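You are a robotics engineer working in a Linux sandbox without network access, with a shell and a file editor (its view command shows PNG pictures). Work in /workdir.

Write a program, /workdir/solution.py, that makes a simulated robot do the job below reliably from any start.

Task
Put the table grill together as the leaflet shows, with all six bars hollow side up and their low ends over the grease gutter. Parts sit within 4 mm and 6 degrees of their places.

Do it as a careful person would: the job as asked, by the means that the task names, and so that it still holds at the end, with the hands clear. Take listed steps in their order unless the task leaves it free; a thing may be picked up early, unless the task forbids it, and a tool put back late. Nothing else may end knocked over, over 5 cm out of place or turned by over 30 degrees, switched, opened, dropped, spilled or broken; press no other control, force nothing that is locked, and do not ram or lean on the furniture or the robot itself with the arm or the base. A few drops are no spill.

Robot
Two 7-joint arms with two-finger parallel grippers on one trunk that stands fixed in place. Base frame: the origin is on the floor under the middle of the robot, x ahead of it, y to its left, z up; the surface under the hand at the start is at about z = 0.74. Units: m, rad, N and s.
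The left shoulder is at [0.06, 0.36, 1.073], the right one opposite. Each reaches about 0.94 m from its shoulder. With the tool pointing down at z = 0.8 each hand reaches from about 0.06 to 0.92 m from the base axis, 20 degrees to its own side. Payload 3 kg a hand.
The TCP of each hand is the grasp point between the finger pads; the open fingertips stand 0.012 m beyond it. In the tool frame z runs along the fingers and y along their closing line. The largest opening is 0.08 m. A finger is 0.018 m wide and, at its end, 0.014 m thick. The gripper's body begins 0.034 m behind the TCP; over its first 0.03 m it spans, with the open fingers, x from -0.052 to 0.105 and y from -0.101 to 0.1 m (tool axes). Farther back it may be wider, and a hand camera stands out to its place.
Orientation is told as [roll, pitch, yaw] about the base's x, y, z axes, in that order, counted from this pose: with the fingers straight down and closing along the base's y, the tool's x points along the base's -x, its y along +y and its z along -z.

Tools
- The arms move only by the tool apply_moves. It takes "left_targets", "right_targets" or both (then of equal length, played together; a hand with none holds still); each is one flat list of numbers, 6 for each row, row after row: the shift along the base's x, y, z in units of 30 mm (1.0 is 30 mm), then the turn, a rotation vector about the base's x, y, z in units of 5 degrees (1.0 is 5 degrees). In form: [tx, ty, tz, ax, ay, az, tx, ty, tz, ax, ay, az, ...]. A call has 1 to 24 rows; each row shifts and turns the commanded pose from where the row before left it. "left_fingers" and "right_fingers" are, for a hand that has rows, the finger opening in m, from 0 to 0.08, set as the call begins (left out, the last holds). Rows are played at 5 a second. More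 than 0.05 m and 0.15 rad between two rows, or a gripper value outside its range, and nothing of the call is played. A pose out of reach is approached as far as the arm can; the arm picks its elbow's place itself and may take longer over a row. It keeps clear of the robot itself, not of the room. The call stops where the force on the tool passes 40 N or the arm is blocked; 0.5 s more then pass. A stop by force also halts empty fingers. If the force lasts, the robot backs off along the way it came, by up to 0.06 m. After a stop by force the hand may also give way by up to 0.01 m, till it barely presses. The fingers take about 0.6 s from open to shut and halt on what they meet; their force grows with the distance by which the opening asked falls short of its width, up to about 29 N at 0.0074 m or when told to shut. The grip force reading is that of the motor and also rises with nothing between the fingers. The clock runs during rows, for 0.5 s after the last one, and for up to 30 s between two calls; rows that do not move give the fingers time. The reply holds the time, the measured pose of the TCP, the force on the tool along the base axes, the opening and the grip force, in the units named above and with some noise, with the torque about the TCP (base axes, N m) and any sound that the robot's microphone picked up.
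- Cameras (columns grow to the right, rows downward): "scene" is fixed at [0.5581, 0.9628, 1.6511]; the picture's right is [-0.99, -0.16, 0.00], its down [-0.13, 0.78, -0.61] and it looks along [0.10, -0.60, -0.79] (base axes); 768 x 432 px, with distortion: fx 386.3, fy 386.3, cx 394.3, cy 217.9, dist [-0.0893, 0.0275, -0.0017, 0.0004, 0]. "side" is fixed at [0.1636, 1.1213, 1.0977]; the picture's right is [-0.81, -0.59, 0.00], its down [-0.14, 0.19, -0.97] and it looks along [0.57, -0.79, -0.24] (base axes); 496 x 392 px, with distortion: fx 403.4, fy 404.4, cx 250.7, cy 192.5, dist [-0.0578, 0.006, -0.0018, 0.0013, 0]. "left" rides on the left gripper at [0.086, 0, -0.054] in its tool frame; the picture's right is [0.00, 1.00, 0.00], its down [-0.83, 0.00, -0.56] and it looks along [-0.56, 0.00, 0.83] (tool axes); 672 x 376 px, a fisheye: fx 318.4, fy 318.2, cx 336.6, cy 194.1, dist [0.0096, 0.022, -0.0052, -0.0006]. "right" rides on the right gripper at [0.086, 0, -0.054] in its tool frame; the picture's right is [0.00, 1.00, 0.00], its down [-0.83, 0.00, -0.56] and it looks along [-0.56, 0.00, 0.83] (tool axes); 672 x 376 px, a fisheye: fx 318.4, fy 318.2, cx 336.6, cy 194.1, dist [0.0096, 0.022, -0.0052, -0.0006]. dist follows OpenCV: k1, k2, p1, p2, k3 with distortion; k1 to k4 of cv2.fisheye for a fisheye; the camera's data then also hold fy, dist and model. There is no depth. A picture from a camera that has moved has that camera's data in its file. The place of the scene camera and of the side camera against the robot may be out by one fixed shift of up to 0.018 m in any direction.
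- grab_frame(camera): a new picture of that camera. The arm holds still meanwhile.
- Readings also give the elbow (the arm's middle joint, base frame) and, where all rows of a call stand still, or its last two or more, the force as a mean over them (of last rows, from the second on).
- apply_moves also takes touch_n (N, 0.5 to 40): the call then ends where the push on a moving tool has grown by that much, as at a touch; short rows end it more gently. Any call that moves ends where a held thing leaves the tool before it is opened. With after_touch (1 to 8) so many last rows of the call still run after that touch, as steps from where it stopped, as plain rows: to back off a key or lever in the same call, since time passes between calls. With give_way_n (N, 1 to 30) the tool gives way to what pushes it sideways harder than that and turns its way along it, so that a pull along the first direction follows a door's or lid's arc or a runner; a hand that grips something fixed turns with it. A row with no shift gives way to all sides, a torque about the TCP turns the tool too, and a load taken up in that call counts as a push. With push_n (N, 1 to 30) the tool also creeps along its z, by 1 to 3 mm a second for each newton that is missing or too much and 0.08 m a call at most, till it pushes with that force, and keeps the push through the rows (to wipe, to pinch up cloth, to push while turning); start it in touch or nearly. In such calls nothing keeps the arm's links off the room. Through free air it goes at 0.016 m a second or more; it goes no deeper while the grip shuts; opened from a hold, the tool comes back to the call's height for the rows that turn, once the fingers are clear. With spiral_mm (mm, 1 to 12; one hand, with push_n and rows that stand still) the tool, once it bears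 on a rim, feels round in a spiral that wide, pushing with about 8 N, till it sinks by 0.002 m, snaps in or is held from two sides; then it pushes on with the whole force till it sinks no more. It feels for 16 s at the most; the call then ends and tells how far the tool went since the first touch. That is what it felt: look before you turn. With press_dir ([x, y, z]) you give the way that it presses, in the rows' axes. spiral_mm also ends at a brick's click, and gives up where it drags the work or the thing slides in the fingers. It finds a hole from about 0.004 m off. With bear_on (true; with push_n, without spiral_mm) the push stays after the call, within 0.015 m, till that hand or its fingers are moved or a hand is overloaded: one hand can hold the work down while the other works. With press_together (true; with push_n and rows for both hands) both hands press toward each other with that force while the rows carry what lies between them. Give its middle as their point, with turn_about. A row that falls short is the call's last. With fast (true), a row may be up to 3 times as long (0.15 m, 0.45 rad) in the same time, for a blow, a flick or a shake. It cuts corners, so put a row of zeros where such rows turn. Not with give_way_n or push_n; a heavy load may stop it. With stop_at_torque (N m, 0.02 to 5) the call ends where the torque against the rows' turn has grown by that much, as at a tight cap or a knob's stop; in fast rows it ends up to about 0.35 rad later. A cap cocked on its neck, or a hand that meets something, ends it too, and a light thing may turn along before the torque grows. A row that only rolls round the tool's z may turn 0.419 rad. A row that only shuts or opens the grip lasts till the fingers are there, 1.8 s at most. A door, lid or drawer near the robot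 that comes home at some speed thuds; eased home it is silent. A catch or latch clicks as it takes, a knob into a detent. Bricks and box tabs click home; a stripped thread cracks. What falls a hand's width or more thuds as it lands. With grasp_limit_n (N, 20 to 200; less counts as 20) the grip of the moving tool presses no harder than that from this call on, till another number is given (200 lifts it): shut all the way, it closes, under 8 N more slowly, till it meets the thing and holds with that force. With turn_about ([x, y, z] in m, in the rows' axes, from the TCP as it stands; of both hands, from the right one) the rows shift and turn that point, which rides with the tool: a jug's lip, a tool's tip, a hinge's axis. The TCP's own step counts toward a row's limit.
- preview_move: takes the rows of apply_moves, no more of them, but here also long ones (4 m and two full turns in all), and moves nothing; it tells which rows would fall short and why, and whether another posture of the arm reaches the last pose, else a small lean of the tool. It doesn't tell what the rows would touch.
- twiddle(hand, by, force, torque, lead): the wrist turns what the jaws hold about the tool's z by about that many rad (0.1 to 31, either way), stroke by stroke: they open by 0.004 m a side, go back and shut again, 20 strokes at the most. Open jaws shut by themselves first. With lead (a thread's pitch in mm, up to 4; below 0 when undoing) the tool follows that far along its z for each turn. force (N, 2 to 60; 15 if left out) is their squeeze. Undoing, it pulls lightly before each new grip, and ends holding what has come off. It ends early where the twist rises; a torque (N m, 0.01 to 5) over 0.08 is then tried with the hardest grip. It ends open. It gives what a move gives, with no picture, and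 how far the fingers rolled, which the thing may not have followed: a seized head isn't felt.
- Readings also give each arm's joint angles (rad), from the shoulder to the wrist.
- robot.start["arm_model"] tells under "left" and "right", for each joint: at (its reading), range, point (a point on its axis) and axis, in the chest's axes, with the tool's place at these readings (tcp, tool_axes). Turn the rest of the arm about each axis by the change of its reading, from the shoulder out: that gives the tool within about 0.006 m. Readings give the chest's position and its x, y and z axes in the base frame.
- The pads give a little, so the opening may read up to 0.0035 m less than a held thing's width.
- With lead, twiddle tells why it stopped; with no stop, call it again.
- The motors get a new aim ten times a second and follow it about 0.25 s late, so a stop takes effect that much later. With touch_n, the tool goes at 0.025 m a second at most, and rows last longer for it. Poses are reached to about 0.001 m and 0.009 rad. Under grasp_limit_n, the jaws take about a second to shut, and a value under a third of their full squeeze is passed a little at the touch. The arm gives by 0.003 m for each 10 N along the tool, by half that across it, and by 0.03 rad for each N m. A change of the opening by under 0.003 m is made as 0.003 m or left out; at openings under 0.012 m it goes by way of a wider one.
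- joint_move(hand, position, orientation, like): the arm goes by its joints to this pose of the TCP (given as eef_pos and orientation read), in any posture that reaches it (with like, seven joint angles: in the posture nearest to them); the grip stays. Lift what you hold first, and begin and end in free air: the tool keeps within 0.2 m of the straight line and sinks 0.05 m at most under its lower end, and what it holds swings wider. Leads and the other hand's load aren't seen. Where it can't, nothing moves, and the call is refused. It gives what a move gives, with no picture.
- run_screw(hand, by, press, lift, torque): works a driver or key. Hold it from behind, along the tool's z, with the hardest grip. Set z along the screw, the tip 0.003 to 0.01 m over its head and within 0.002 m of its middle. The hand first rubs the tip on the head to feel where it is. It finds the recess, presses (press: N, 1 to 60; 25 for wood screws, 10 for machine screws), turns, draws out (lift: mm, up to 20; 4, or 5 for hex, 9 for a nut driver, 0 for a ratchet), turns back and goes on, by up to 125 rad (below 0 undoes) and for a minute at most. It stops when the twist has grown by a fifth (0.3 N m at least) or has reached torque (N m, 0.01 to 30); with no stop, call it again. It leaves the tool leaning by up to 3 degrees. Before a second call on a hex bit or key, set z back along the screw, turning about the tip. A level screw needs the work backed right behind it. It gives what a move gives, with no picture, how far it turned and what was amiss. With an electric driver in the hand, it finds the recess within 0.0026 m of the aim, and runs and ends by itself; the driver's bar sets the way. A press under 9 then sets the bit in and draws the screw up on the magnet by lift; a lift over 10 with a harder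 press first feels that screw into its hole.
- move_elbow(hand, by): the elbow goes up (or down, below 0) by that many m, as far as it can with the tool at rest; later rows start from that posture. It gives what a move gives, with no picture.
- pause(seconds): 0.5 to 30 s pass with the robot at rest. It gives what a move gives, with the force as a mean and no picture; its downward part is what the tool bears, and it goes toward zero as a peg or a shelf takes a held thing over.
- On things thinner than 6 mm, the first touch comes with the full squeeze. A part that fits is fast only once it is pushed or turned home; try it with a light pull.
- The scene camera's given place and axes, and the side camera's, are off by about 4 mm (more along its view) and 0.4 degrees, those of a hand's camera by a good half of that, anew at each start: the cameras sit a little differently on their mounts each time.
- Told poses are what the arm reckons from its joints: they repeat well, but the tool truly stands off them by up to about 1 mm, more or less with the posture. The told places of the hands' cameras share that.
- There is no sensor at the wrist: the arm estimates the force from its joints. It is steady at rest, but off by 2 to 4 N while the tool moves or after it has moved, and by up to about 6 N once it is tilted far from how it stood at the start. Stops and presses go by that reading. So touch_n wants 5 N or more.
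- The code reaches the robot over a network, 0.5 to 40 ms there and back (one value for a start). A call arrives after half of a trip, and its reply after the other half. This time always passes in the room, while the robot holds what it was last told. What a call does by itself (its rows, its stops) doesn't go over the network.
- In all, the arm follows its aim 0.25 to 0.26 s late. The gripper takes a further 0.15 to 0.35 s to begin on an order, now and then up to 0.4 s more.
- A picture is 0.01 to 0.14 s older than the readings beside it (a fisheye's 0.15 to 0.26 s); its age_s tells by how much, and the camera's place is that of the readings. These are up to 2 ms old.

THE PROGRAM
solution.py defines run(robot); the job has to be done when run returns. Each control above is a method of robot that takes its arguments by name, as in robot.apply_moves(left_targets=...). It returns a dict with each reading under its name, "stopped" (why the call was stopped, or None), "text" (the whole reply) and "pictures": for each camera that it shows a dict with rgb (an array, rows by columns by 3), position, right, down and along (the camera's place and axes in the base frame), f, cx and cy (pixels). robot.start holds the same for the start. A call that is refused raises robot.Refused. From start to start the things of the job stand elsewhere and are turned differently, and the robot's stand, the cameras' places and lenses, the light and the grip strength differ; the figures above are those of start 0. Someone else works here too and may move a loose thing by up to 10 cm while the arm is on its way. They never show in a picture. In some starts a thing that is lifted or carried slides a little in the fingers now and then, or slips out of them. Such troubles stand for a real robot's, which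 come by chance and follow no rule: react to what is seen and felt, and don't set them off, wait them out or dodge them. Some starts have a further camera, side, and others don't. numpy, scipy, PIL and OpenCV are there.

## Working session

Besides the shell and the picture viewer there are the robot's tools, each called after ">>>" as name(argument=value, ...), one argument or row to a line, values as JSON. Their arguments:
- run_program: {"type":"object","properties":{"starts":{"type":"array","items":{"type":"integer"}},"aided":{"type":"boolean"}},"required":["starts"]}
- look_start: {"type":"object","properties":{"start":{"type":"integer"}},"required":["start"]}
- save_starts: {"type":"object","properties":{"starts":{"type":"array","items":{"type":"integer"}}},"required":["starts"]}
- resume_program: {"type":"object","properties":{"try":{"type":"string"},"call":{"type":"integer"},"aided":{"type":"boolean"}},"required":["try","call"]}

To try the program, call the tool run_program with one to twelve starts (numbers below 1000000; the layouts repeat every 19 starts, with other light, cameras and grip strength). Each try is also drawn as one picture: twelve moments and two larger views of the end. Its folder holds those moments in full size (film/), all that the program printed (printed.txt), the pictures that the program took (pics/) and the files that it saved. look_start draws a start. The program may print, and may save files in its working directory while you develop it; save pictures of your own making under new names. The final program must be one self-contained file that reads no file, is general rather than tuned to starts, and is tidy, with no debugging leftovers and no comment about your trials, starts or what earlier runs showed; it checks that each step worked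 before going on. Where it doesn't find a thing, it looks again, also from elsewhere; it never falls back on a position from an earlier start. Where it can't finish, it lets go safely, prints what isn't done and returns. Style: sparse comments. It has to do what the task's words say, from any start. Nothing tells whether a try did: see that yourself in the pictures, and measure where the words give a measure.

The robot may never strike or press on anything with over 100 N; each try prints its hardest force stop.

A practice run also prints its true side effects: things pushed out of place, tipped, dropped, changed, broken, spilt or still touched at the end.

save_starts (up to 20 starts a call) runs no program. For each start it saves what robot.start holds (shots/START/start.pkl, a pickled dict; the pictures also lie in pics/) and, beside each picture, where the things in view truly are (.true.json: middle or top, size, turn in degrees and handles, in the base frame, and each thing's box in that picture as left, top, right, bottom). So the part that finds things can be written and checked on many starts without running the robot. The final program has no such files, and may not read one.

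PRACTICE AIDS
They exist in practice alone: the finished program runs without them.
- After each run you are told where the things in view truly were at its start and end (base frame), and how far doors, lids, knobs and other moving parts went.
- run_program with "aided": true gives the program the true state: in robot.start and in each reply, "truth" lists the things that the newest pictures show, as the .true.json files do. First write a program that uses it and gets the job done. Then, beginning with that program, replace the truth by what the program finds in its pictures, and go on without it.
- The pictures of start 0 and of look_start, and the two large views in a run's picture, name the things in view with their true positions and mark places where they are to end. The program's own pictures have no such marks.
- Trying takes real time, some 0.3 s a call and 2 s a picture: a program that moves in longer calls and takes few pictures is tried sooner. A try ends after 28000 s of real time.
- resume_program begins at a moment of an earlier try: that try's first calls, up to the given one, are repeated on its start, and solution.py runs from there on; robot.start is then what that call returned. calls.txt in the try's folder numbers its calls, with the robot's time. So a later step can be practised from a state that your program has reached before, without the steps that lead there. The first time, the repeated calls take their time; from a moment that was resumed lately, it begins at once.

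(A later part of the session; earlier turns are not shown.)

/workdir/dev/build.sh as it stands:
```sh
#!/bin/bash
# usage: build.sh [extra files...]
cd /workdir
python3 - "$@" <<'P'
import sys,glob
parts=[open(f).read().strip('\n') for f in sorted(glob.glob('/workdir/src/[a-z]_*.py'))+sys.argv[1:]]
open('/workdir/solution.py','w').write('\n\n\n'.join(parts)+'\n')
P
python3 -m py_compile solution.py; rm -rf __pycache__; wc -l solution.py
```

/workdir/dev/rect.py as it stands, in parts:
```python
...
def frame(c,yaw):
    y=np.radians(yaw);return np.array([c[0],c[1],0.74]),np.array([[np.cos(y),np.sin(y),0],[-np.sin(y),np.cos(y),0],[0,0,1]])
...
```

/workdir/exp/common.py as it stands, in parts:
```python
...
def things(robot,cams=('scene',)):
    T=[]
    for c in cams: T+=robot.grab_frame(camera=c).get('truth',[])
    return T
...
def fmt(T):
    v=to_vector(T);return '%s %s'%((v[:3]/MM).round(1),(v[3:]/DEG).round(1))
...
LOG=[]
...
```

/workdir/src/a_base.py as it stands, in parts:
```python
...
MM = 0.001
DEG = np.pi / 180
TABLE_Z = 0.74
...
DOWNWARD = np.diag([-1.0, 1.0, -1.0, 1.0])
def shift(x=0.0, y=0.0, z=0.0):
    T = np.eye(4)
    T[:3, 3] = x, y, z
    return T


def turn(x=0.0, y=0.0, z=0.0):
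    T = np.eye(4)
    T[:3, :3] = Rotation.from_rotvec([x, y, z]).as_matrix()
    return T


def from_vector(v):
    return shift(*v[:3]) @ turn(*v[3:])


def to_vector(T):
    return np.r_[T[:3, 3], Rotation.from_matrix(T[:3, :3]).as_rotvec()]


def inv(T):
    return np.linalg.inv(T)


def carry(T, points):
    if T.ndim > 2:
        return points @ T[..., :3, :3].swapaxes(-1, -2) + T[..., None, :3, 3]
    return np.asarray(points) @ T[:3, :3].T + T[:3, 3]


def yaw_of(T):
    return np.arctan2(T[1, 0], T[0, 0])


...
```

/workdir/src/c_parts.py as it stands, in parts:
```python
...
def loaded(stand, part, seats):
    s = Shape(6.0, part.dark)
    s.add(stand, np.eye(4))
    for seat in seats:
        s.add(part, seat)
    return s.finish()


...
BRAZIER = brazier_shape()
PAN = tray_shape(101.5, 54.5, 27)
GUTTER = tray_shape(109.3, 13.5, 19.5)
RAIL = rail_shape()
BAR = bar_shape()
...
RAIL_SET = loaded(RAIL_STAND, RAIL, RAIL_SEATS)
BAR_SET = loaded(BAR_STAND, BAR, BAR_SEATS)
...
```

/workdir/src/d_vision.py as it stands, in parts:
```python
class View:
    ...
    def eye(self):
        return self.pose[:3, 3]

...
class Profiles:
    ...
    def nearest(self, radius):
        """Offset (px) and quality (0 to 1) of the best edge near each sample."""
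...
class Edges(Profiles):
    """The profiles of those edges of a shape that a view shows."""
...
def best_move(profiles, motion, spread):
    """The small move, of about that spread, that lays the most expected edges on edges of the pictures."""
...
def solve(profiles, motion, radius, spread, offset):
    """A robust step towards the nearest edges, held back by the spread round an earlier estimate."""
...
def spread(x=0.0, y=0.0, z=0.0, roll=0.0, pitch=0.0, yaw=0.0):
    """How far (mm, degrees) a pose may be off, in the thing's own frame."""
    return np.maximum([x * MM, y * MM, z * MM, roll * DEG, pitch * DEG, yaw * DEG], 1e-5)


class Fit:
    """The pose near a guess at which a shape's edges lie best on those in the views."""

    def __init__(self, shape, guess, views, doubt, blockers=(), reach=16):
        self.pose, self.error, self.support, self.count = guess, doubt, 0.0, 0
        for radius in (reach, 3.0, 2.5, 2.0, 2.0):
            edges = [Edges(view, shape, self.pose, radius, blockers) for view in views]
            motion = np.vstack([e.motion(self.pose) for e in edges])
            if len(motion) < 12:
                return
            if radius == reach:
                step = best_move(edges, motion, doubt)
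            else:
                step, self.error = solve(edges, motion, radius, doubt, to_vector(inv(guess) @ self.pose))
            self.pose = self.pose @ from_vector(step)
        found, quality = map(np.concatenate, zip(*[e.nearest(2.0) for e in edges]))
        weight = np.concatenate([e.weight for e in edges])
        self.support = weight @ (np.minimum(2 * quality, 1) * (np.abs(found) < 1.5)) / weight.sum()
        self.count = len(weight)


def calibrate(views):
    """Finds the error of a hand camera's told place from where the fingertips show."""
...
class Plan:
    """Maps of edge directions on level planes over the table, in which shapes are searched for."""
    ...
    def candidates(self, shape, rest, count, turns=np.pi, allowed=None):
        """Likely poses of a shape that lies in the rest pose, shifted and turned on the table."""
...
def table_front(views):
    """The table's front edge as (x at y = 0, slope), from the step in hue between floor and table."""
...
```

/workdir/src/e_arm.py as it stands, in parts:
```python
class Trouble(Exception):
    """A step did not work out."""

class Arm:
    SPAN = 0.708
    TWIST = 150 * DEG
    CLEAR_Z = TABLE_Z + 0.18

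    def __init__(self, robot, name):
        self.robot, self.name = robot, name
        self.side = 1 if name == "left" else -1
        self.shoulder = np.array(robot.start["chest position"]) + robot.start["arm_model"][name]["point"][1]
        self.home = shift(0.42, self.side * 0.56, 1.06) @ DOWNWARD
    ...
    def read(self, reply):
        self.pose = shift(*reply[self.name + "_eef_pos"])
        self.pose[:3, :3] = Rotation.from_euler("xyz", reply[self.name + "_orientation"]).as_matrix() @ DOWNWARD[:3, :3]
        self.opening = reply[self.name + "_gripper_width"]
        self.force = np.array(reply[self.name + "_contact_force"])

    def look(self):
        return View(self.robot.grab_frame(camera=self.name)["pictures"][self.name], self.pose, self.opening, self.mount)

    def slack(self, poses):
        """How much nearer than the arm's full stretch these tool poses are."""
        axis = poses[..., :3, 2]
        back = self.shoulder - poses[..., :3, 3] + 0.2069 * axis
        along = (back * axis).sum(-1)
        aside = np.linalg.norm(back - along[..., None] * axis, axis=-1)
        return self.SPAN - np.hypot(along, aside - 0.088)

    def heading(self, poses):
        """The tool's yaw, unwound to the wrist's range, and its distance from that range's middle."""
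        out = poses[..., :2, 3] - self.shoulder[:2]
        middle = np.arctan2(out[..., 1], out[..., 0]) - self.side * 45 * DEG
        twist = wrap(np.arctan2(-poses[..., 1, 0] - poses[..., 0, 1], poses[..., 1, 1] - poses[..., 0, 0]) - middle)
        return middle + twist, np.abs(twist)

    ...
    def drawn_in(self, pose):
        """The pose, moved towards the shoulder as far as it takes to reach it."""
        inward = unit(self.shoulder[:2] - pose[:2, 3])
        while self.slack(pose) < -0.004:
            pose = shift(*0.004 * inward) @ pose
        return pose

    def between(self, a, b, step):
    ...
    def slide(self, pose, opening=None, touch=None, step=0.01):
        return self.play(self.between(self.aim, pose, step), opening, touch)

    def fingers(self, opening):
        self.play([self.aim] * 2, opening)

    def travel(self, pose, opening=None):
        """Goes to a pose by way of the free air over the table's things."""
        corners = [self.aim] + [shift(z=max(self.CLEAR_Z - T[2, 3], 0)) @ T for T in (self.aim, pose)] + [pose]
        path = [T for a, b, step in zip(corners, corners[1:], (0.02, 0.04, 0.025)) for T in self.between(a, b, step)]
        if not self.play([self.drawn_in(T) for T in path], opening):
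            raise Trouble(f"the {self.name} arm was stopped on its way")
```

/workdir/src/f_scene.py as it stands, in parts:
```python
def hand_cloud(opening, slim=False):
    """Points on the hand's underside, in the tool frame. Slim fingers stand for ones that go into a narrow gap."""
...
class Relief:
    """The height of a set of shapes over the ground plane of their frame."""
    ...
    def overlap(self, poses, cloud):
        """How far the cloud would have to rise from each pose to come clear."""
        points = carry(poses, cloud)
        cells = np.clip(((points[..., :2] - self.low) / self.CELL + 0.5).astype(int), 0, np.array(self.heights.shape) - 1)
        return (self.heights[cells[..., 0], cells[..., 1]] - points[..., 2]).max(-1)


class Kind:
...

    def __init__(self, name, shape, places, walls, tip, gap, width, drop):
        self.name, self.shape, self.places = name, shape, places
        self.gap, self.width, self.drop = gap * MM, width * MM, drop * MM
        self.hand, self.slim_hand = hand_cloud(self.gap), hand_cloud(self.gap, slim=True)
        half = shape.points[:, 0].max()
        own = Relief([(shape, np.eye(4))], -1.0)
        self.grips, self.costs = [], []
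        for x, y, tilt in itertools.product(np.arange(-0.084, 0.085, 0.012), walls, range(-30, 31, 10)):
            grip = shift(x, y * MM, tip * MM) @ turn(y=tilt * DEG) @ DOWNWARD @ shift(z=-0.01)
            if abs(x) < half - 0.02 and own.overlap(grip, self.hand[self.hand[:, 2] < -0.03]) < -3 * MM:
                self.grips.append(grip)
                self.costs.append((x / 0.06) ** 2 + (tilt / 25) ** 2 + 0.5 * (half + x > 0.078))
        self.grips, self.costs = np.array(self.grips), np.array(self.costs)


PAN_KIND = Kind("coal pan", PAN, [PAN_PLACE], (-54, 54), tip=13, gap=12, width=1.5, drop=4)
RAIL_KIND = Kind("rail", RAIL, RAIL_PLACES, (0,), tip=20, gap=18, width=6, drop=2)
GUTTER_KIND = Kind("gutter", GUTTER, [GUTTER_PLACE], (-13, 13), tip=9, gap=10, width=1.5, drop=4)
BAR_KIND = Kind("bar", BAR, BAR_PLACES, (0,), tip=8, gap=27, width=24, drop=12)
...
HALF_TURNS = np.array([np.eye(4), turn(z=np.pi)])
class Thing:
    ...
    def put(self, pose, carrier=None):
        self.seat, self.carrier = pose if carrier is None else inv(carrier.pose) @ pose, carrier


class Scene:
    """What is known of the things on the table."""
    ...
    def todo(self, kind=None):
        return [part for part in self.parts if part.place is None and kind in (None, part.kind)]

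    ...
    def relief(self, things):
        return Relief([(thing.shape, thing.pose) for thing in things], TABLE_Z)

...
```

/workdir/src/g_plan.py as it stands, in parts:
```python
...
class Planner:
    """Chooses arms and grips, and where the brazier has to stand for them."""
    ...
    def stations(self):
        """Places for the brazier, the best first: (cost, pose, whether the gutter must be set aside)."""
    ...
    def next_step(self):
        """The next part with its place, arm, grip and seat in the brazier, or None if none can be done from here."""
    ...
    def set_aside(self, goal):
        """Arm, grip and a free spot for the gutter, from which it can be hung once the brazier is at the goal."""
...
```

```bash
cd /workdir; python3 - <<'E'
p='src/f_scene.py';s=open(p).read()
old=s[s.index('    def __init__(self, name, shape, places, walls'):s.index('PAN_KIND =')]
new='''    def __init__(self, name, shape, places, walls, tip, gap, width, drop, ends=()):
        self.name, self.shape, self.places = name, shape, places
        self.gap, self.width, self.drop = gap * MM, width * MM, drop * MM
        self.hand, self.slim_hand = hand_cloud(self.gap), hand_cloud(self.gap, slim=True)
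        half, self.top = shape.points.max(0)[[0, 2]]
        tips = DOWNWARD @ shift(z=-0.01)
        own = Relief([(shape, np.eye(4))], -1.0)
        options = [(shift(x * MM, 0, (tip - 4) * MM) @ turn(z=90 * DEG) @ tips, 3.0) for x in ends]
        for x, y, tilt in itertools.product(np.arange(-0.084, 0.085, 0.012), walls, range(-30, 31, 10)):
            grip = shift(x, y * MM, tip * MM) @ turn(y=tilt * DEG) @ tips
            if abs(x) < half - 0.02 and own.overlap(grip, self.hand[self.hand[:, 2] < -0.03]) < -3 * MM:
                end_unseen = half + x > 0.078
                options.append((grip, (x / 0.06) ** 2 + (tilt / 25) ** 2 + 0.5 * end_unseen))
        self.grips, self.costs = map(np.array, zip(*options))


'''
s=s.replace(old,new).replace('gap=10, width=1.5, drop=4)','gap=10, width=1.5, drop=4, ends=(-108.5, 108.5))')
open(p,'w').write(s)
p='src/d_vision.py';s=open(p).read()
old=s[s.index('    def __init__(self, shape, guess, views'):s.index('        found, quality = map(np.concatenate, zip(*[e.nearest(2.0)')]
new='''    def __init__(self, shape, guess, views, doubt, blockers=(), reach=16, pivot=np.eye(4)):
        self.pose, self.error, self.support, self.count = guess, doubt, 0.0, 0
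        for radius in (reach, 3.0, 2.5, 2.0, 2.0):
            edges = [Edges(view, shape, self.pose, radius, blockers) for view in views]
            motion = np.vstack([e.motion(self.pose @ pivot) for e in edges])
            if len(motion) < 12:
                return
            if radius == reach:
                step = best_move(edges, motion, doubt)
            else:
                step, self.error = solve(edges, motion, radius, doubt, to_vector(inv(guess @ pivot) @ self.pose @ pivot))
            self.pose = self.pose @ pivot @ from_vector(step) @ inv(pivot)
'''
s=s.replace(old,new).replace('"""How far (mm, degrees) a pose may be off, in the thing\'s own frame."""','"""How far (mm, degrees) a pose may be off."""')
open(p,'w').write(s)
p='src/e_arm.py';s=open(p).read()
old=s[s.index('    def travel(self'):]
new='''    def travel(self, pose, opening=None):
        """Goes to a pose by way of the free air over the table's things."""
        corners = [self.aim] + [shift(z=max(self.CLEAR_Z - T[2, 3], 0)) @ T for T in (self.aim, pose)]
        path = self.between(*corners[:2], 0.02) + self.between(*corners[1:], 0.04)
        if not self.play([self.drawn_in(T) for T in path], opening):
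            raise Trouble(f"the {self.name} arm was stopped on its way")
        if pose[2, 3] < self.CLEAR_Z and not self.feel_to(pose):
            raise Trouble(f"the {self.name} hand met something")

    def feel_to(self, pose, within=2 * MM):
        """A guarded straight move. One stop may be noise in the force reading, so it tries twice."""
        return any(self.slide(pose, touch=7.0) or np.linalg.norm((self.pose - pose)[:3, 3]) < within for _ in range(2))

    def overlook(self, point, tool, opening=None, distance=0.24):
        """Takes a picture of a point from above, with about the yaw of a given tool pose."""
        for tilt in (15, 5, -5, -15):
            pose = turn(z=self.heading(tool)[0]) @ turn(y=tilt * DEG) @ DOWNWARD
            pose = shift(*point - carry(pose, CAMERA + distance * SIGHT)) @ pose
            pose[2, 3] = max(pose[2, 3], self.CLEAR_Z)
            if self.slack(pose) > -0.02:
                break
        self.travel(pose, opening)
        return self.look()
'''
s=s.replace(old,new).replace('''class Arm:
''','''CAMERA = np.array([0.086, 0, -0.054])
SIGHT = np.array([-np.sin(27 * DEG), 0, np.cos(27 * DEG)])


class Arm:
''')
open(p,'w').write(s)
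E
cat > src/h_job.py <<'E'
class Moved(Trouble):
    """A thing is not where the plan took it to be."""


def miss(pose, goal):
    """Distance and angle between two poses of a part that looks the same when turned round."""
    return min(((np.linalg.norm(v[:3]), np.linalg.norm(v[3:])) for v in map(to_vector, inv(goal) @ pose @ HALF_TURNS)),
               key=lambda error: error[1])


class Job:
    def __init__(self, robot):
        self.arms = [Arm(robot, "left"), Arm(robot, "right")]
        self.scene = None

    def use(self, arm):
        for other in self.arms:
            if other is not arm and np.linalg.norm((other.pose - other.home)[:3, 3]) > 0.03:
                other.travel(other.home)

    def survey(self):
        views = []
        for arm, stops in zip(self.arms, ((0.56, 0.27), (-0.26, 0.02))):
            own = [arm.look()]
            self.use(arm)
            for y in stops:
                own.append(arm.overlook(np.array([0.68, y, TABLE_Z]), shift(0.68, y) @ DOWNWARD, 0.08, 0.38))
            calibrate(own)
            views += own
        front, plan, found = table_front(views), Plan(views), []
        for shape in (BRAZIER, BAR_SET, RAIL_SET, PAN, GUTTER):
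            taken = Relief(found, TABLE_Z) if found else None

            def allowed(pose):
                points = carry(pose, shape.points)
                inside = points[:, 0] - front[0] - front[1] * points[:, 1]
                return inside.min() > -0.04 and inside.max() < 0.5 and not (taken and taken.overlap(pose, shape.points) > 0.01)

            guesses = plan.candidates(shape, shift(z=TABLE_Z), 5, 2 * np.pi if shape is BRAZIER else np.pi, allowed)
            fits = [Fit(shape, guess, views, spread(4, 4, 0.5, 0, 0, 1.5), found) for guess in guesses]
            found.append((shape, max(fits, key=lambda fit: fit.support).pose))
        self.scene = Scene(front, *[pose for _, pose in found])

    def blockers(self, *seen):
        return [(thing.shape, thing.pose) for thing in self.scene.things if thing not in seen]

    def locate(self, thing, views):
        """Updates the pose of the brazier, a stand with its parts, or a part that lies on the table."""
        riders = self.scene.riders(thing) if thing in self.scene.stands else []
        shape = loaded(thing.shape, riders[0].shape, [part.seat for part in riders]) if riders else thing.shape
        fit = Fit(shape, thing.pose, views, spread(3, 3, 1, 0.1, 0.1, 1), self.blockers(thing, *riders))
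        if fit.support < 0.45:
            raise Moved(f"the {thing.name} has moved")
        thing.put(fit.pose)

    def refine(self, part, views, doubt):
        fit = Fit(part.shape, part.pose, views, doubt, self.blockers(part))
        part.put(fit.pose, part.carrier)
        return fit

    def check_hold(self, arm, part):
        if abs(arm.opening - part.kind.width) > 3 * MM:
            raise Trouble(f"the {part.name} is not in the fingers")

    def look_holding(self, arm, part):
        self.check_hold(arm, part)
        view = arm.look()
        fit = Fit(part.shape, part.pose, [view], spread(3, 0.4, 2, 2, 3, 0.3), reach=24, pivot=inv(part.seat))
        part.put(fit.pose, arm)
        return view

    def pick(self, arm, part, grip):
        kind, base = part.kind, part.carrier or part
        self.use(arm)
        views = [arm.overlook(part.pose[:3, 3], part.pose @ grip, kind.gap)]
        self.locate(base, views)
        hover = shift(z=kind.top - carry(grip, [0, 0, 0.01])[2] + 0.014)
        arm.travel(hover @ part.pose @ grip)
        views.append(arm.look())
        self.locate(base, views)
        if base is not part:
            self.refine(part, views, spread(2, 0.7, 1, 1, 0.3, 0.3))
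        arm.slide(shift(z=-4 * MM) @ hover @ part.pose @ grip)
        if not arm.feel_to(part.pose @ grip):
            raise Trouble(f"the fingers did not get round the {part.name}")
        arm.fingers(0.0)
        self.check_hold(arm, part)
        part.carrier, part.seat, part.place = arm, inv(grip), None
        arm.slide(shift(z=0.04) @ arm.aim, step=0.005)

    def release_pose(self, part, pose):
        tool = pose @ inv(part.seat)
        around = self.scene.relief([thing for thing in self.scene.things if thing is not part])
        return shift(z=np.clip(around.overlap(tool, part.kind.hand) + 1 * MM, 0.3 * MM, part.kind.drop + 2 * MM)) @ tool

    def place(self, arm, part, seat):
        brazier, kind = self.scene.brazier, part.kind
        tool = brazier.pose @ seat @ inv(part.seat)
        arm.travel(shift(z=max(arm.CLEAR_Z + 0.02 - tool[2, 3], 0)) @ tool)
        views = [self.look_holding(arm, part)]
        self.locate(brazier, views)
        hover = shift(z={PAN_KIND: 0.05, RAIL_KIND: 0.042}.get(kind, 0.025))
        arm.slide(shift(z=arm.aim[2, 3] - tool[2, 3]) @ brazier.pose @ seat @ inv(part.seat))
        if not arm.feel_to(hover @ brazier.pose @ seat @ inv(part.seat)):
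            raise Trouble(f"the {part.name} met something")
        views.append(self.look_holding(arm, part))
        self.locate(brazier, views)
        arm.slide(shift(z=-4 * MM) @ hover @ brazier.pose @ seat @ inv(part.seat))
        if not arm.feel_to(self.release_pose(part, brazier.pose @ seat)):
            raise Trouble(f"the {part.name} did not go home")
        self.let_go(arm, part, brazier.pose @ seat, brazier)

    def let_go(self, arm, part, pose, carrier=None):
        arm.fingers(part.kind.gap)
        part.put(pose, carrier)
        arm.slide(shift(z=0.03) @ arm.aim, step=0.005)

    def set_down(self, arm, part, pose):
        arm.travel(shift(z=0.025) @ pose @ inv(part.seat))
        self.look_holding(arm, part)
        arm.feel_to(shift(z=0.5 * MM) @ pose @ inv(part.seat))
        self.let_go(arm, part, pose)

    def inspect(self, arm, part, place):
        views = [arm.overlook(part.pose[:3, 3], arm.pose)]
        self.locate(self.scene.brazier, views)
        self.refine(part, views, spread(3, 2, 1.5, 2, 1, 1))
        distance, angle = miss(part.seat, part.kind.places[place])
        part.place = place
        return distance, angle

    def drag(self, arm, grip, goal):
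        brazier = self.scene.brazier
        self.use(arm)
        views = [arm.overlook(carry(brazier.pose, [0, 0, 0.06]), brazier.pose @ grip, 0.016)]
        self.locate(brazier, views)
        arm.travel(shift(z=0.035) @ brazier.pose @ grip)
        self.locate(brazier, views + [arm.look()])
        if not arm.feel_to(brazier.pose @ grip):
            raise Trouble("the fingers did not get round the brazier's wall")
        arm.fingers(0.0)
        arm.slide(shift(*(goal - brazier.pose)[:2, 3]) @ arm.aim, step=0.008)
        brazier.put(shift(*(arm.pose @ inv(grip))[:2, 3], brazier.pose[2, 3]) @ turn(z=yaw_of(arm.pose @ inv(grip))))
        arm.fingers(0.016)
        arm.slide(shift(z=0.03) @ arm.aim, step=0.005)
        self.locate(brazier, [arm.overlook(carry(brazier.pose, [0, 0, 0.06]), arm.pose)])

    def arrange(self):
        planner = Planner(self.scene, self.arms)
        for _, goal, clear in planner.stations():
            aside = planner.set_aside(goal) if clear else None
            if clear and aside is None:
                continue
            dragged = goal is not self.scene.brazier.pose
            if aside:
                arm, grip, spot = aside
                self.pick(arm, planner.gutter, grip)
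                self.set_down(arm, planner.gutter, spot)
            if dragged:
                self.drag(*Planner(self.scene, self.arms).drag(goal)[1:], goal)
            return

    def work(self):
        self.survey()
        self.arrange()
        while self.scene.todo():
            step = Planner(self.scene, self.arms).next_step()
            if step is None:
                raise Trouble("stuck")
            part, place, arm, grip, seat = step
            self.pick(arm, part, grip)
            self.place(arm, part, seat)
            self.inspect(arm, part, place)
        self.use(None)
E
cat > exp/trace.py <<'E'
import time,traceback
T0=time.time()
_Fit=Fit.__init__
NAMES={id(BRAZIER):'brazier',id(PAN):'pan',id(GUTTER):'gutter',id(RAIL):'rail',id(BAR):'bar'}
OUT=open('trace.txt','w')
def say(*a): print(*a,file=OUT,flush=True)
def finit(self,shape,guess,views,doubt,*a,**k):
    _Fit(self,shape,guess,views,doubt,*a,**k)
    say('     fit',NAMES.get(id(shape),'set'),'v',[getattr(v,'n',-1) for v in views],'d',fmt(inv(guess)@self.pose),'sup %.2f n %d'%(self.support,self.count),'err',(self.error/np.r_[[MM]*3,[DEG]*3]).round(1))
    FITS.append(dict(shape=NAMES.get(id(shape),'set'),views=[getattr(v,'n',-1) for v in views],pose=self.pose.tolist(),support=float(self.support)));json.dump(FITS,open('fits.json','w'))
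FITS=[]
Fit.__init__=finit
_look2=Arm.look
def look2(self):
    v=_look2(self);v.n=len(LOG)-1;return v
Arm.look=look2
_play=Arm.play
def play(self,poses,opening=None,touch=None):
    ok=_play(self,poses,opening,touch)
    e=inv(poses[-1])@self.pose
    if not ok or opening is not None or np.linalg.norm(e[:3,3])>0.001: say('       play',self.name,'ok' if ok else 'STOP',touch,'miss',fmt(e),'F',self.force,'w %.1f'%(self.opening/MM))
    return ok
Arm.play=play
def traced(name):
    f=getattr(Job,name)
    def g(self,*a,**k):
        say(name,' '.join(x.name if hasattr(x,'name') else fmt(x) if isinstance(x,np.ndarray) and x.shape==(4,4) else str(x)[:30] for x in a),'t %.0f cpu %.0f'%(time.time()-T0,time.process_time()))
        r=f(self,*a,**k)
        if name=='inspect':
            p=a[1];say('  => error',fmt(min((inv(p.kind.places[a[2]])@p.seat@h for h in HALF_TURNS),key=lambda T:-T[0,0])))
        return r
    setattr(Job,name,g)
for n in ('survey','pick','place','inspect','drag','set_down','arrange'): traced(n)
def run(robot):
    try: Job(robot).work()
    except Exception: say(traceback.format_exc());print(traceback.format_exc()[-300:])
    print('real %.0f cpu %.0f'%(time.time()-T0,time.process_time()))
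E
cd dev; OMP_NUM_THREADS=1 python3 t8.py 1 10 | head -4; cd ..; dev/build.sh exp/common.py exp/trace.py
```

```text
1 n 80 here 218.7 best 19.9 move [-0.08 -0.08] -> [0.674 0.132] drag 0.4 left [-35. -81.  57.] lean 0 aside right [ 0.63  -0.146] 90 t 3.9
     c0L(-24,10) r1L(-0,-0) r0L(-0,-0) g0L(-36,-0) b3R(-24,-0) b5R(-24,-0) b4R(-24,-0) b1R(-48,-20) b2R(-24,-10) b0L(-60,-20)
10 n 59 here 39910.3 best 18.7 move [-0.1 -0. ] -> [0.705 0.224] drag 0.1 left [ 0. 81. 72.] lean 0 NO SPOT t 3.7
     c0L(-24,10) r1L(-0,-0) r0L(-0,-0) STUCK
1175 solution.py
```

>>> run_program(
  starts=[0],
)

```text
start 0: the program ran to its end; ended at 422 s after 216 calls; force stops 0; side effects: none; picture: runs/010_start0/film.png
truly, at the start (base frame, m): table brazier middle [0.767, 0.216, 0.789], turned -84.0 degrees; coal pan middle [0.732, 0.678, 0.754], turned 143.0 degrees; grease gutter middle [0.57, 0.243, 0.75], turned -99.0 degrees; notched rail middle [0.802, 0.503, 0.771], turned 9.0 degrees; notched rail middle [0.81, 0.454, 0.771], turned 9.0 degrees; grill bar middle [0.696, -0.001, 0.769], turned -88.0 degrees; grill bar middle [0.697, -0.041, 0.769], turned -88.0 degrees; grill bar middle [0.698, -0.081, 0.769], turned -88.0 degrees; grill bar middle [0.699, -0.121, 0.769], turned -88.0 degrees; grill bar middle [0.701, -0.161, 0.769], turned -88.0 degrees; grill bar middle [0.702, -0.201, 0.769], turned -88.0 degrees; notched block middle [0.699, -0.101, 0.754], turned -88.0 degrees; slotted block middle [0.806, 0.478, 0.752], turned -81.0 degrees
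truly, at the end (base frame, m): table brazier middle [0.767, 0.217, 0.789], turned -84.0 degrees; coal pan middle [0.642, 0.647, 0.754], turned 144.0 degrees; grease gutter middle [0.686, 0.206, 0.808], turned -84.0 degrees; notched rail middle [0.844, 0.225, 0.831], turned -84.0 degrees; notched rail middle [0.725, 0.213, 0.823], turned -84.0 degrees; grill bar middle [0.769, 0.232, 0.852], turned -89.0 degrees; grill bar middle [0.773, 0.2, 0.846], turned -84.0 degrees; grill bar middle [0.777, 0.164, 0.846], turned -84.0 degrees; grill bar middle [0.766, 0.272, 0.846], turned -84.0 degrees; grill bar middle [0.764, 0.308, 0.846], turned -84.0 degrees; grill bar middle [0.782, 0.129, 0.846], turned -84.0 degrees
real 351 cpu 31
```

```bash
cd /workdir; cut -c1-170 runs/010_start0/trace.txt | sed -n 25,140p
```

```text
     fit pan v [0, 1, 2, 3, 4, 5] d [-1.1  0.9  0.1] [0.  0.  0.4] sup 0.34 n 507 err [0.6 0.2 0.4 0.  0.  0.2]
     fit gutter v [0, 1, 2, 3, 4, 5] d [ 0.3  1.3 -0.7] [ 0.  -0.   0.7] sup 0.86 n 671 err [0.2 0.1 0.3 0.  0.  0.1]
     fit gutter v [0, 1, 2, 3, 4, 5] d [-1.7 -0.  -0.1] [ 0.   0.  -0.1] sup 0.53 n 223 err [0.8 0.6 0.5 0.  0.  0.3]
     fit gutter v [0, 1, 2, 3, 4, 5] d [-1.6 -0.1 -0.3] [ 0.   0.  -0.2] sup 0.50 n 302 err [1.2 0.6 0.5 0.  0.  0.3]
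     fit gutter v [0, 1, 2, 3, 4, 5] d [-4.  -0.2 -0.4] [ 0.   0.  -0.2] sup 0.48 n 373 err [0.8 0.6 0.5 0.  0.  0.3]
     fit gutter v [0, 1, 2, 3, 4, 5] d [-3.9 -3.2 -0.4] [ 0.   0.  -0.1] sup 0.49 n 397 err [0.8 0.6 0.5 0.  0.  0.3]
arrange  t 32 cpu 18
pick left coal pan [22.3 54.  22.8] [179.3  -0.   15.7] t 35 cpu 21
       play right ok None miss [0.1 0.1 1. ] [ 0.1  0.1 -0.1] F [-0.4 -0.8  0.6] w 80.0
       play left ok None miss [-0.4  0.2 -1. ] [-0.   0.1 -0.3] F [ 0.7 -0.5 -1.5] w 12.0
     fit pan v [6] d [ 0.4 -0.8 -0.5] [-0.   0.   0.2] sup 0.89 n 192 err [0.1 0.1 0.3 0.1 0.1 0.1]
       play left ok 7.0 miss [ 0.3 -0.3 -1. ] [ 0.1 -0.1  0.3] F [ 0.8  0.  -1.3] w 12.0
     fit pan v [6, 7] d [-0.  -0.  -0.1] [-0.  0. -0.] sup 0.54 n 308 err [0.1 0.1 0.3 0.1 0.1 0.1]
       play left ok None miss [ 0.  -0.1 -0.3] [ 0.1 -0.  -0.3] F [ 0.1 -0.1 -0.2] w 0.0
place left coal pan [ 0.  0. 24.] [  0.   0. 180.] t 54 cpu 21
     fit pan v [8] d [ 4.2 -0.1  1.1] [-0.3  0.6 -0.1] sup 0.42 n 76 err [0.2 0.3 1.6 0.9 0.8 0.2]
     fit brazier v [8] d [-2.3  1.8 -0.3] [-0.  0. -0.] sup 0.94 n 146 err [0.2 0.2 0.4 0.1 0.1 0.1]
     fit pan v [9] d [ 2.   0.2 -1.8] [ 0.6 -2.4  0.1] sup 0.63 n 73 err [0.2 0.4 1.6 0.9 0.5 0.2]
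     fit brazier v [8, 9] d [-0.  -0.2 -0.3] [-0.   0.   0.1] sup 0.92 n 355 err [0.1 0.1 0.1 0.1 0.1 0. ]
       play left ok None miss [-0.   1.1 -1. ] [-0.  -0.3  0. ] F [4.2 0.5 1.4] w 11.4
inspect left coal pan 0 t 64 cpu 21
     fit brazier v [10] d [-0.1 -0.9 -0.2] [ 0.   0.  -0.1] sup 0.97 n 201 err [0.2 0.1 0.2 0.1 0.1 0.1]
     fit pan v [10] d [1.  0.2 0.1] [ 0.5  0.  -0.5] sup 0.29 n 152 err [0.3 0.8 1.1 1.7 0.8 0.4]
  => error [-1.  -0.2  0.1] [-0.5 -0.  -0.5]
pick left rail [-0.  0. 30.] [  0. 180.   0.] t 66 cpu 22
       play left ok None miss [0.3 0.7 0.9] [-0.2  0.2  0.2] F [ 1.   1.  -1.6] w 18.0
     fit set v [11] d [ 0.7  0.3 -1.1] [ 0.  -0.  -0.1] sup 0.91 n 348 err [0.2 0.1 0.3 0.1 0.1 0.1]
     fit set v [11, 12] d [-0.   0.2 -0. ] [ 0. -0. -0.] sup 0.90 n 540 err [0.1 0.1 0.1 0.1 0.1 0. ]
     fit rail v [11, 12] d [-0.  -0.1  0.3] [-0.1 -0.1  0. ] sup 0.99 n 308 err [0.3 0.4 0.3 0.5 0.2 0. ]
       play left ok None miss [ 0.2 -0.2  1. ] [0.2 0.1 0.1] F [ 0.4  0.4 -1.9] w 18.0
       play left ok None miss [-0.   0.3  0.5] [-0.   0.1 -0.1] F [-0.5  0.   2.1] w 6.0
place left rail [  0. -60.  62.] [0. 0. 0.] t 79 cpu 22
       play left ok None miss [-0.5 -0.1  1.5] [-0.2  0.1  0.1] F [-0.5  1.1 -4.5] w 6.0
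     fit rail v [13] d [-1.1  0.1  0.9] [-0.6 -0.5 -0.2] sup 0.99 n 60 err [0.3 0.1 0.4 0.7 0.5 0.1]
     fit brazier v [13] d [ 1.3 -0.2 -0.9] [ 0.   0.1 -0.6] sup 0.99 n 207 err [0.2 0.1 0.2 0.1 0.1 0.1]
     fit rail v [14] d [ 0.1  0.1 -0.1] [-0.  -0.1 -0.1] sup 0.98 n 62 err [0.2 0.2 0.4 0.7 0.6 0.1]
     fit brazier v [13, 14] d [-0.5  0.3  0.7] [ 0.1 -0.   0.5] sup 0.90 n 372 err [0.1 0.1 0.1 0.1 0.1 0.1]
       play left ok None miss [-0.1  0.1  0.7] [-0.   0.3 -0. ] F [ 0.9  0.2 -1. ] w 18.0
inspect left rail 1 t 98 cpu 23
     fit brazier v [15] d [-0.7 -0.4  0.4] [-0.   0.   0.1] sup 0.97 n 256 err [0.1 0.1 0.2 0.1 0.1 0.1]
     fit rail v [15] d [-0.8  0.4  0.5] [-0.3  0.  -0.1] sup 0.98 n 186 err [0.4 0.7 0.8 1.  0.5 0.1]
  => error [-0.8  0.4  0.5] [-0.3  0.  -0.1]
pick left rail [-13.7   0.   29.8] [  0. 170.   0.] t 100 cpu 23
       play left ok None miss [-0.2 -0.7 -0.8] [ 0.3  0.1 -0.1] F [ 1.1  1.5 -0.8] w 18.0
     fit set v [16] d [-0.1 -0.2  0.3] [ 0. -0. -0.] sup 0.92 n 267 err [0.2 0.1 0.3 0.1 0.1 0.1]
     fit set v [16, 17] d [ 0.1 -0.  -0.6] [-0.  -0.1  0. ] sup 0.92 n 459 err [0.1 0.1 0.1 0.1 0.1 0. ]
     fit rail v [16, 17] d [ 0.8  0.  -0.1] [-0.1 -0.1  0. ] sup 0.99 n 313 err [0.4 0.3 0.3 0.5 0.2 0. ]
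       play left ok None miss [-0.2  0.   0.1] [ 0.1 -0.2 -0.2] F [ 0.6  2.4 -1.4] w 6.0
place left rail [ 0. 60. 70.] [0. 0. 0.] t 113 cpu 23
     fit rail v [18] d [-2.2 -0.   0.9] [-0.9 -0.1 -0.3] sup 0.93 n 58 err [0.3 0.1 0.3 0.5 0.3 0.1]
     fit brazier v [18] d [-0.3  0.2 -0.5] [ 0.   0.  -0.7] sup 0.84 n 143 err [0.3 0.2 0.2 0.1 0.1 0.1]
       play left ok None miss [ 0.6 -0.3  0.9] [-0.   0.1 -0.2] F [ 1.5  0.  -4.7] w 6.0
     fit rail v [19] d [-0.5  0.3 -0.1] [0.9 0.2 0. ] sup 0.99 n 58 err [0.2 0.1 0.2 0.5 0.3 0.1]
     fit brazier v [18, 19] d [-0.3 -0.2  0.1] [ 0.  -0.1  0.2] sup 0.76 n 241 err [0.3 0.1 0.2 0.1 0.1 0.1]
       play left ok None miss [0.1 0.1 1.1] [ 0.1 -0.2  0.4] F [0.4 1.  1.4] w 18.0
inspect left rail 0 t 132 cpu 23
     fit brazier v [20] d [ 0.4  0.4 -0.3] [-0.   0.   0.4] sup 0.87 n 208 err [0.2 0.2 0.3 0.1 0.1 0.1]
     fit rail v [20] d [-1.1  0.   0.2] [ 0.2  0.1 -0.3] sup 0.99 n 180 err [0.6 0.7 0.9 1.1 0.5 0.1]
  => error [-1.1  0.   0.2] [ 0.2  0.1 -0.3]
pick left gutter [ 0. 13. 19.] [180.  -0.   0.] t 134 cpu 24
       play left ok None miss [ 0.1 -1.4  0.1] [-0.   0.3  0.1] F [ 0.7 -0.5 -2.8] w 10.0
     fit gutter v [21] d [ 2.9  0.1 -0.4] [ 0.  -0.  -0.5] sup 0.98 n 116 err [0.3 0.1 0.5 0.1 0.1 0.1]
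     fit gutter v [21, 22] d [ 0.1 -0.1  0.4] [-0.  -0.  -0.1] sup 0.92 n 173 err [0.3 0.1 0.3 0.1 0.1 0.1]
       play left ok None miss [-0.1 -0.2 -0.2] [-0.   0.1  0.2] F [ 0.8  0.1 -0.5] w 2.8
place left gutter [  0.  -99.5  58. ] [  0.   0. 180.] t 144 cpu 24
     fit gutter v [23] d [ 0.1 -0.   0.8] [-0.3 -0.4 -0. ] sup 0.86 n 36 err [3.  0.2 0.9 1.8 0.4 0.2]
     fit brazier v [23] d [1.3 0.3 0.6] [-0. -0.  0.] sup 0.97 n 59 err [0.6 0.2 0.5 0.1 0.1 0.2]
     fit gutter v [24] d [-0.   0.1  0.2] [-0.1  0.  -0. ] sup 0.87 n 37 err [3.  0.2 0.9 1.8 0.4 0.1]
     fit brazier v [23, 24] d [-0.   0.   0.1] [-0.  -0.  -0.1] sup 0.65 n 118 err [0.7 0.2 0.5 0.1 0.1 0.1]
       play left ok 7.0 miss [-0.4  0.2 -1.2] [-0.   0.1 -0.1] F [0.5 0.1 2.5] w 2.8
       play left ok None miss [-0.3  0.1  0.2] [-0.   0.1 -0.1] F [ 0.5 -0.6 -0.2] w 9.4
inspect left gutter 0 t 159 cpu 24
     fit brazier v [25] d [-0.3 -0.1  0.2] [-0.   0.   0.2] sup 0.75 n 178 err [0.3 0.2 0.3 0.1 0.1 0.1]
     fit gutter v [25] d [-0.6 -0.2 -0.4] [ 0.1  0.3 -0.1] sup 0.96 n 101 err [0.6 0.6 0.8 1.8 0.7 0.1]
  => error [ 0.6  0.2 -0.4] [-0.1 -0.3 -0.1]
pick left bar [-36.   0.  18.] [  0. 180.   0.] t 161 cpu 24
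       play left ok None miss [ 1.1 -0.6 -0. ] [0.2 0.  0.1] F [-0.8 -0.6  0.1] w 27.4
     fit set v [26] d [ 0.8 -0.5 -0.3] [-0.1  0.  -0.3] sup 0.89 n 596 err [0.2 0.1 0.2 0.1 0.1 0.1]
       play left ok 7.0 miss [ 0.2 -1.1  0.2] [-0.1 -0.1  0.1] F [-0.2 -0.8 -0.3] w 27.4
     fit set v [26, 27] d [ 0.1 -0.   0.7] [-0.   0.1  0. ] sup 0.79 n 980 err [0.1 0.1 0.1 0.1 0.1 0.1]
     fit bar v [26, 27] d [-0.4  0.2 -1.4] [-0.  -0.1  0. ] sup 0.86 n 210 err [0.1 0.2 0.3 0.9 0.2 0.1]
       play left ok None miss [0.2 0.1 0.1] [-0.1 -0.1  0.1] F [ 1.1 -0.2  0.4] w 23.2
place left bar [-18.  -12.   98.4] [ 3. -3. 90.] t 178 cpu 25
     fit bar v [28] d [ 1.5 -0.2  0.7] [-0.1 -0.5  0.1] sup 0.76 n 51 err [0.2 0.2 0.6 1.3 0.7 0.2]
     fit brazier v [28] d [ 2.  -0.  -0.7] [ 0.  -0.  -0.1] sup 0.84 n 242 err [0.1 0.2 0.2 0.1 0.1 0.1]
     fit bar v [29] d [-1.  -0.1  0. ] [ 0.  -0.1  0. ] sup 0.82 n 51 err [0.2 0.2 0.6 1.4 0.7 0.2]
     fit brazier v [28, 29] d [-0.1  0.   0.4] [-0. -0.  0.] sup 0.82 n 481 err [0.1 0.1 0.1 0.1 0.1 0.1]
       play left ok 7.0 miss [-0.5 -0.6 -2. ] [ 0.1  0.1 -0.3] F [0.8 1.9 3.8] w 23.2
       play left ok None miss [-0.3 -0.4 -1.4] [ 0.1  0.1 -0.2] F [0.6 1.2 0.6] w 27.2
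       play left ok None miss [0.1 0.1 1. ] [ 0.   0.1 -0.2] F [ 0.4  0.7 -0.3] w 27.2
inspect left bar 2 t 192 cpu 25
     fit brazier v [30] d [ 0.3 -0.5  0.3] [-0. -0.  0.] sup 0.87 n 289 err [0.1 0.1 0.2 0.1 0.1 0.1]
     fit bar v [30] d [-0.1  0.9 -0. ] [-0.2 -0.4  0.1] sup 0.90 n 116 err [0.4 0.4 0.7 1.8 0.8 0.1]
  => error [-0.1  0.9 -0. ] [-0.2 -0.4  0.1]
pick left bar [-24.   0.  18.] [  0. 180.   0.] t 193 cpu 26
       play left ok None miss [0.5 0.  0.8] [ 0.   0.1 -0.2] F [ 0.3 -0.5  0.5] w 27.2
     fit set v [31] d [ 0.1  0.3 -0.7] [-0.1  0.   0. ] sup 0.90 n 516 err [0.2 0.1 0.3 0.1 0.1 0.1]
     fit set v [31, 32] d [-0.1 -0.1  0.4] [-0.   0.1  0.1] sup 0.79 n 881 err [0.1 0.1 0.1 0.1 0.1 0. ]
     fit bar v [31, 32] d [ 0.1  0.  -1.1] [-0.2  0.  -0. ] sup 0.80 n 216 err [0.1 0.2 0.3 0.9 0.2 0.1]
       play left ok None miss [0.3 0.3 1.1] [-0.1 -0.1 -0.2] F [0.6 0.2 0.4] w 27.2
       play left ok None miss [-0.  -0.  -0.1] [-0.1 -0.1 -0.1] F [ 0.5 -0.3  0.8] w 23.2
place left bar [ 18.  -12.   98.4] [ 3. -3. 90.] t 205 cpu 26
     fit bar v [33] d [ 0.2 -0.3 -0.1] [-0.1 -0.2 -0.1] sup 0.68 n 58 err [0.1 0.2 0.7 1.5 0.8 0.2]
     fit brazier v [33] d [-0.3  0.3 -0.7] [-0. -0. -0.] sup 0.83 n 227 err [0.1 0.2 0.2 0.1 0.1 0.1]
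     fit bar v [34] d [-0.3  0.2  0.3] [ 0.4 -0.4 -0.2] sup 0.75 n 60 err [0.1 0.2 0.6 1.5 0.6 0.1]
     fit brazier v [33, 34] d [-0.2  0.2  0.2] [-0.   0.   0.1] sup 0.82 n 462 err [0.1 0.1 0.1 0.1 0.1 0. ]
       play left ok None miss [-0.4 -0.2 -1.2] [ 0.  -0.1  0. ] F [ 0.7 -2.7  3. ] w 26.8
inspect left bar 3 t 220 cpu 27
     fit brazier v [35] d [ 0.3 -0.1 -0. ] [-0. -0.  0.] sup 0.85 n 289 err [0.1 0.2 0.2 0.1 0.1 0.1]
     fit bar v [35] d [-2.   0.5  1.6] [-0.2 -0.9  0.1] sup 0.81 n 116 err [0.3 0.4 0.9 1.8 0.7 0.1]
  => error [-2.   0.5  1.6] [-0.2 -0.9  0.1]
pick left bar [-24.   0.  18.] [  0. 180.   0.] t 222 cpu 27
       play left ok None miss [-0.2  0.2  0.1] [-0.1  0.2 -0.1] F [ 0.1  0.2 -0.5] w 27.2
     fit set v [36] d [ 0.1 -0.6 -0.8] [-0.   0.  -0.1] sup 0.88 n 414 err [0.2 0.1 0.3 0.1 0.1 0.1]
     fit set v [36, 37] d [0.  0.4 1.2] [-0.  0. -0.] sup 0.86 n 701 err [0.1 0.1 0.2 0.1 0.1 0.1]
     fit bar v [36, 37] d [-0.   0.2 -1.3] [-0.   0.1 -0. ] sup 0.85 n 216 err [0.1 0.2 0.3 0.9 0.2 0.1]
```

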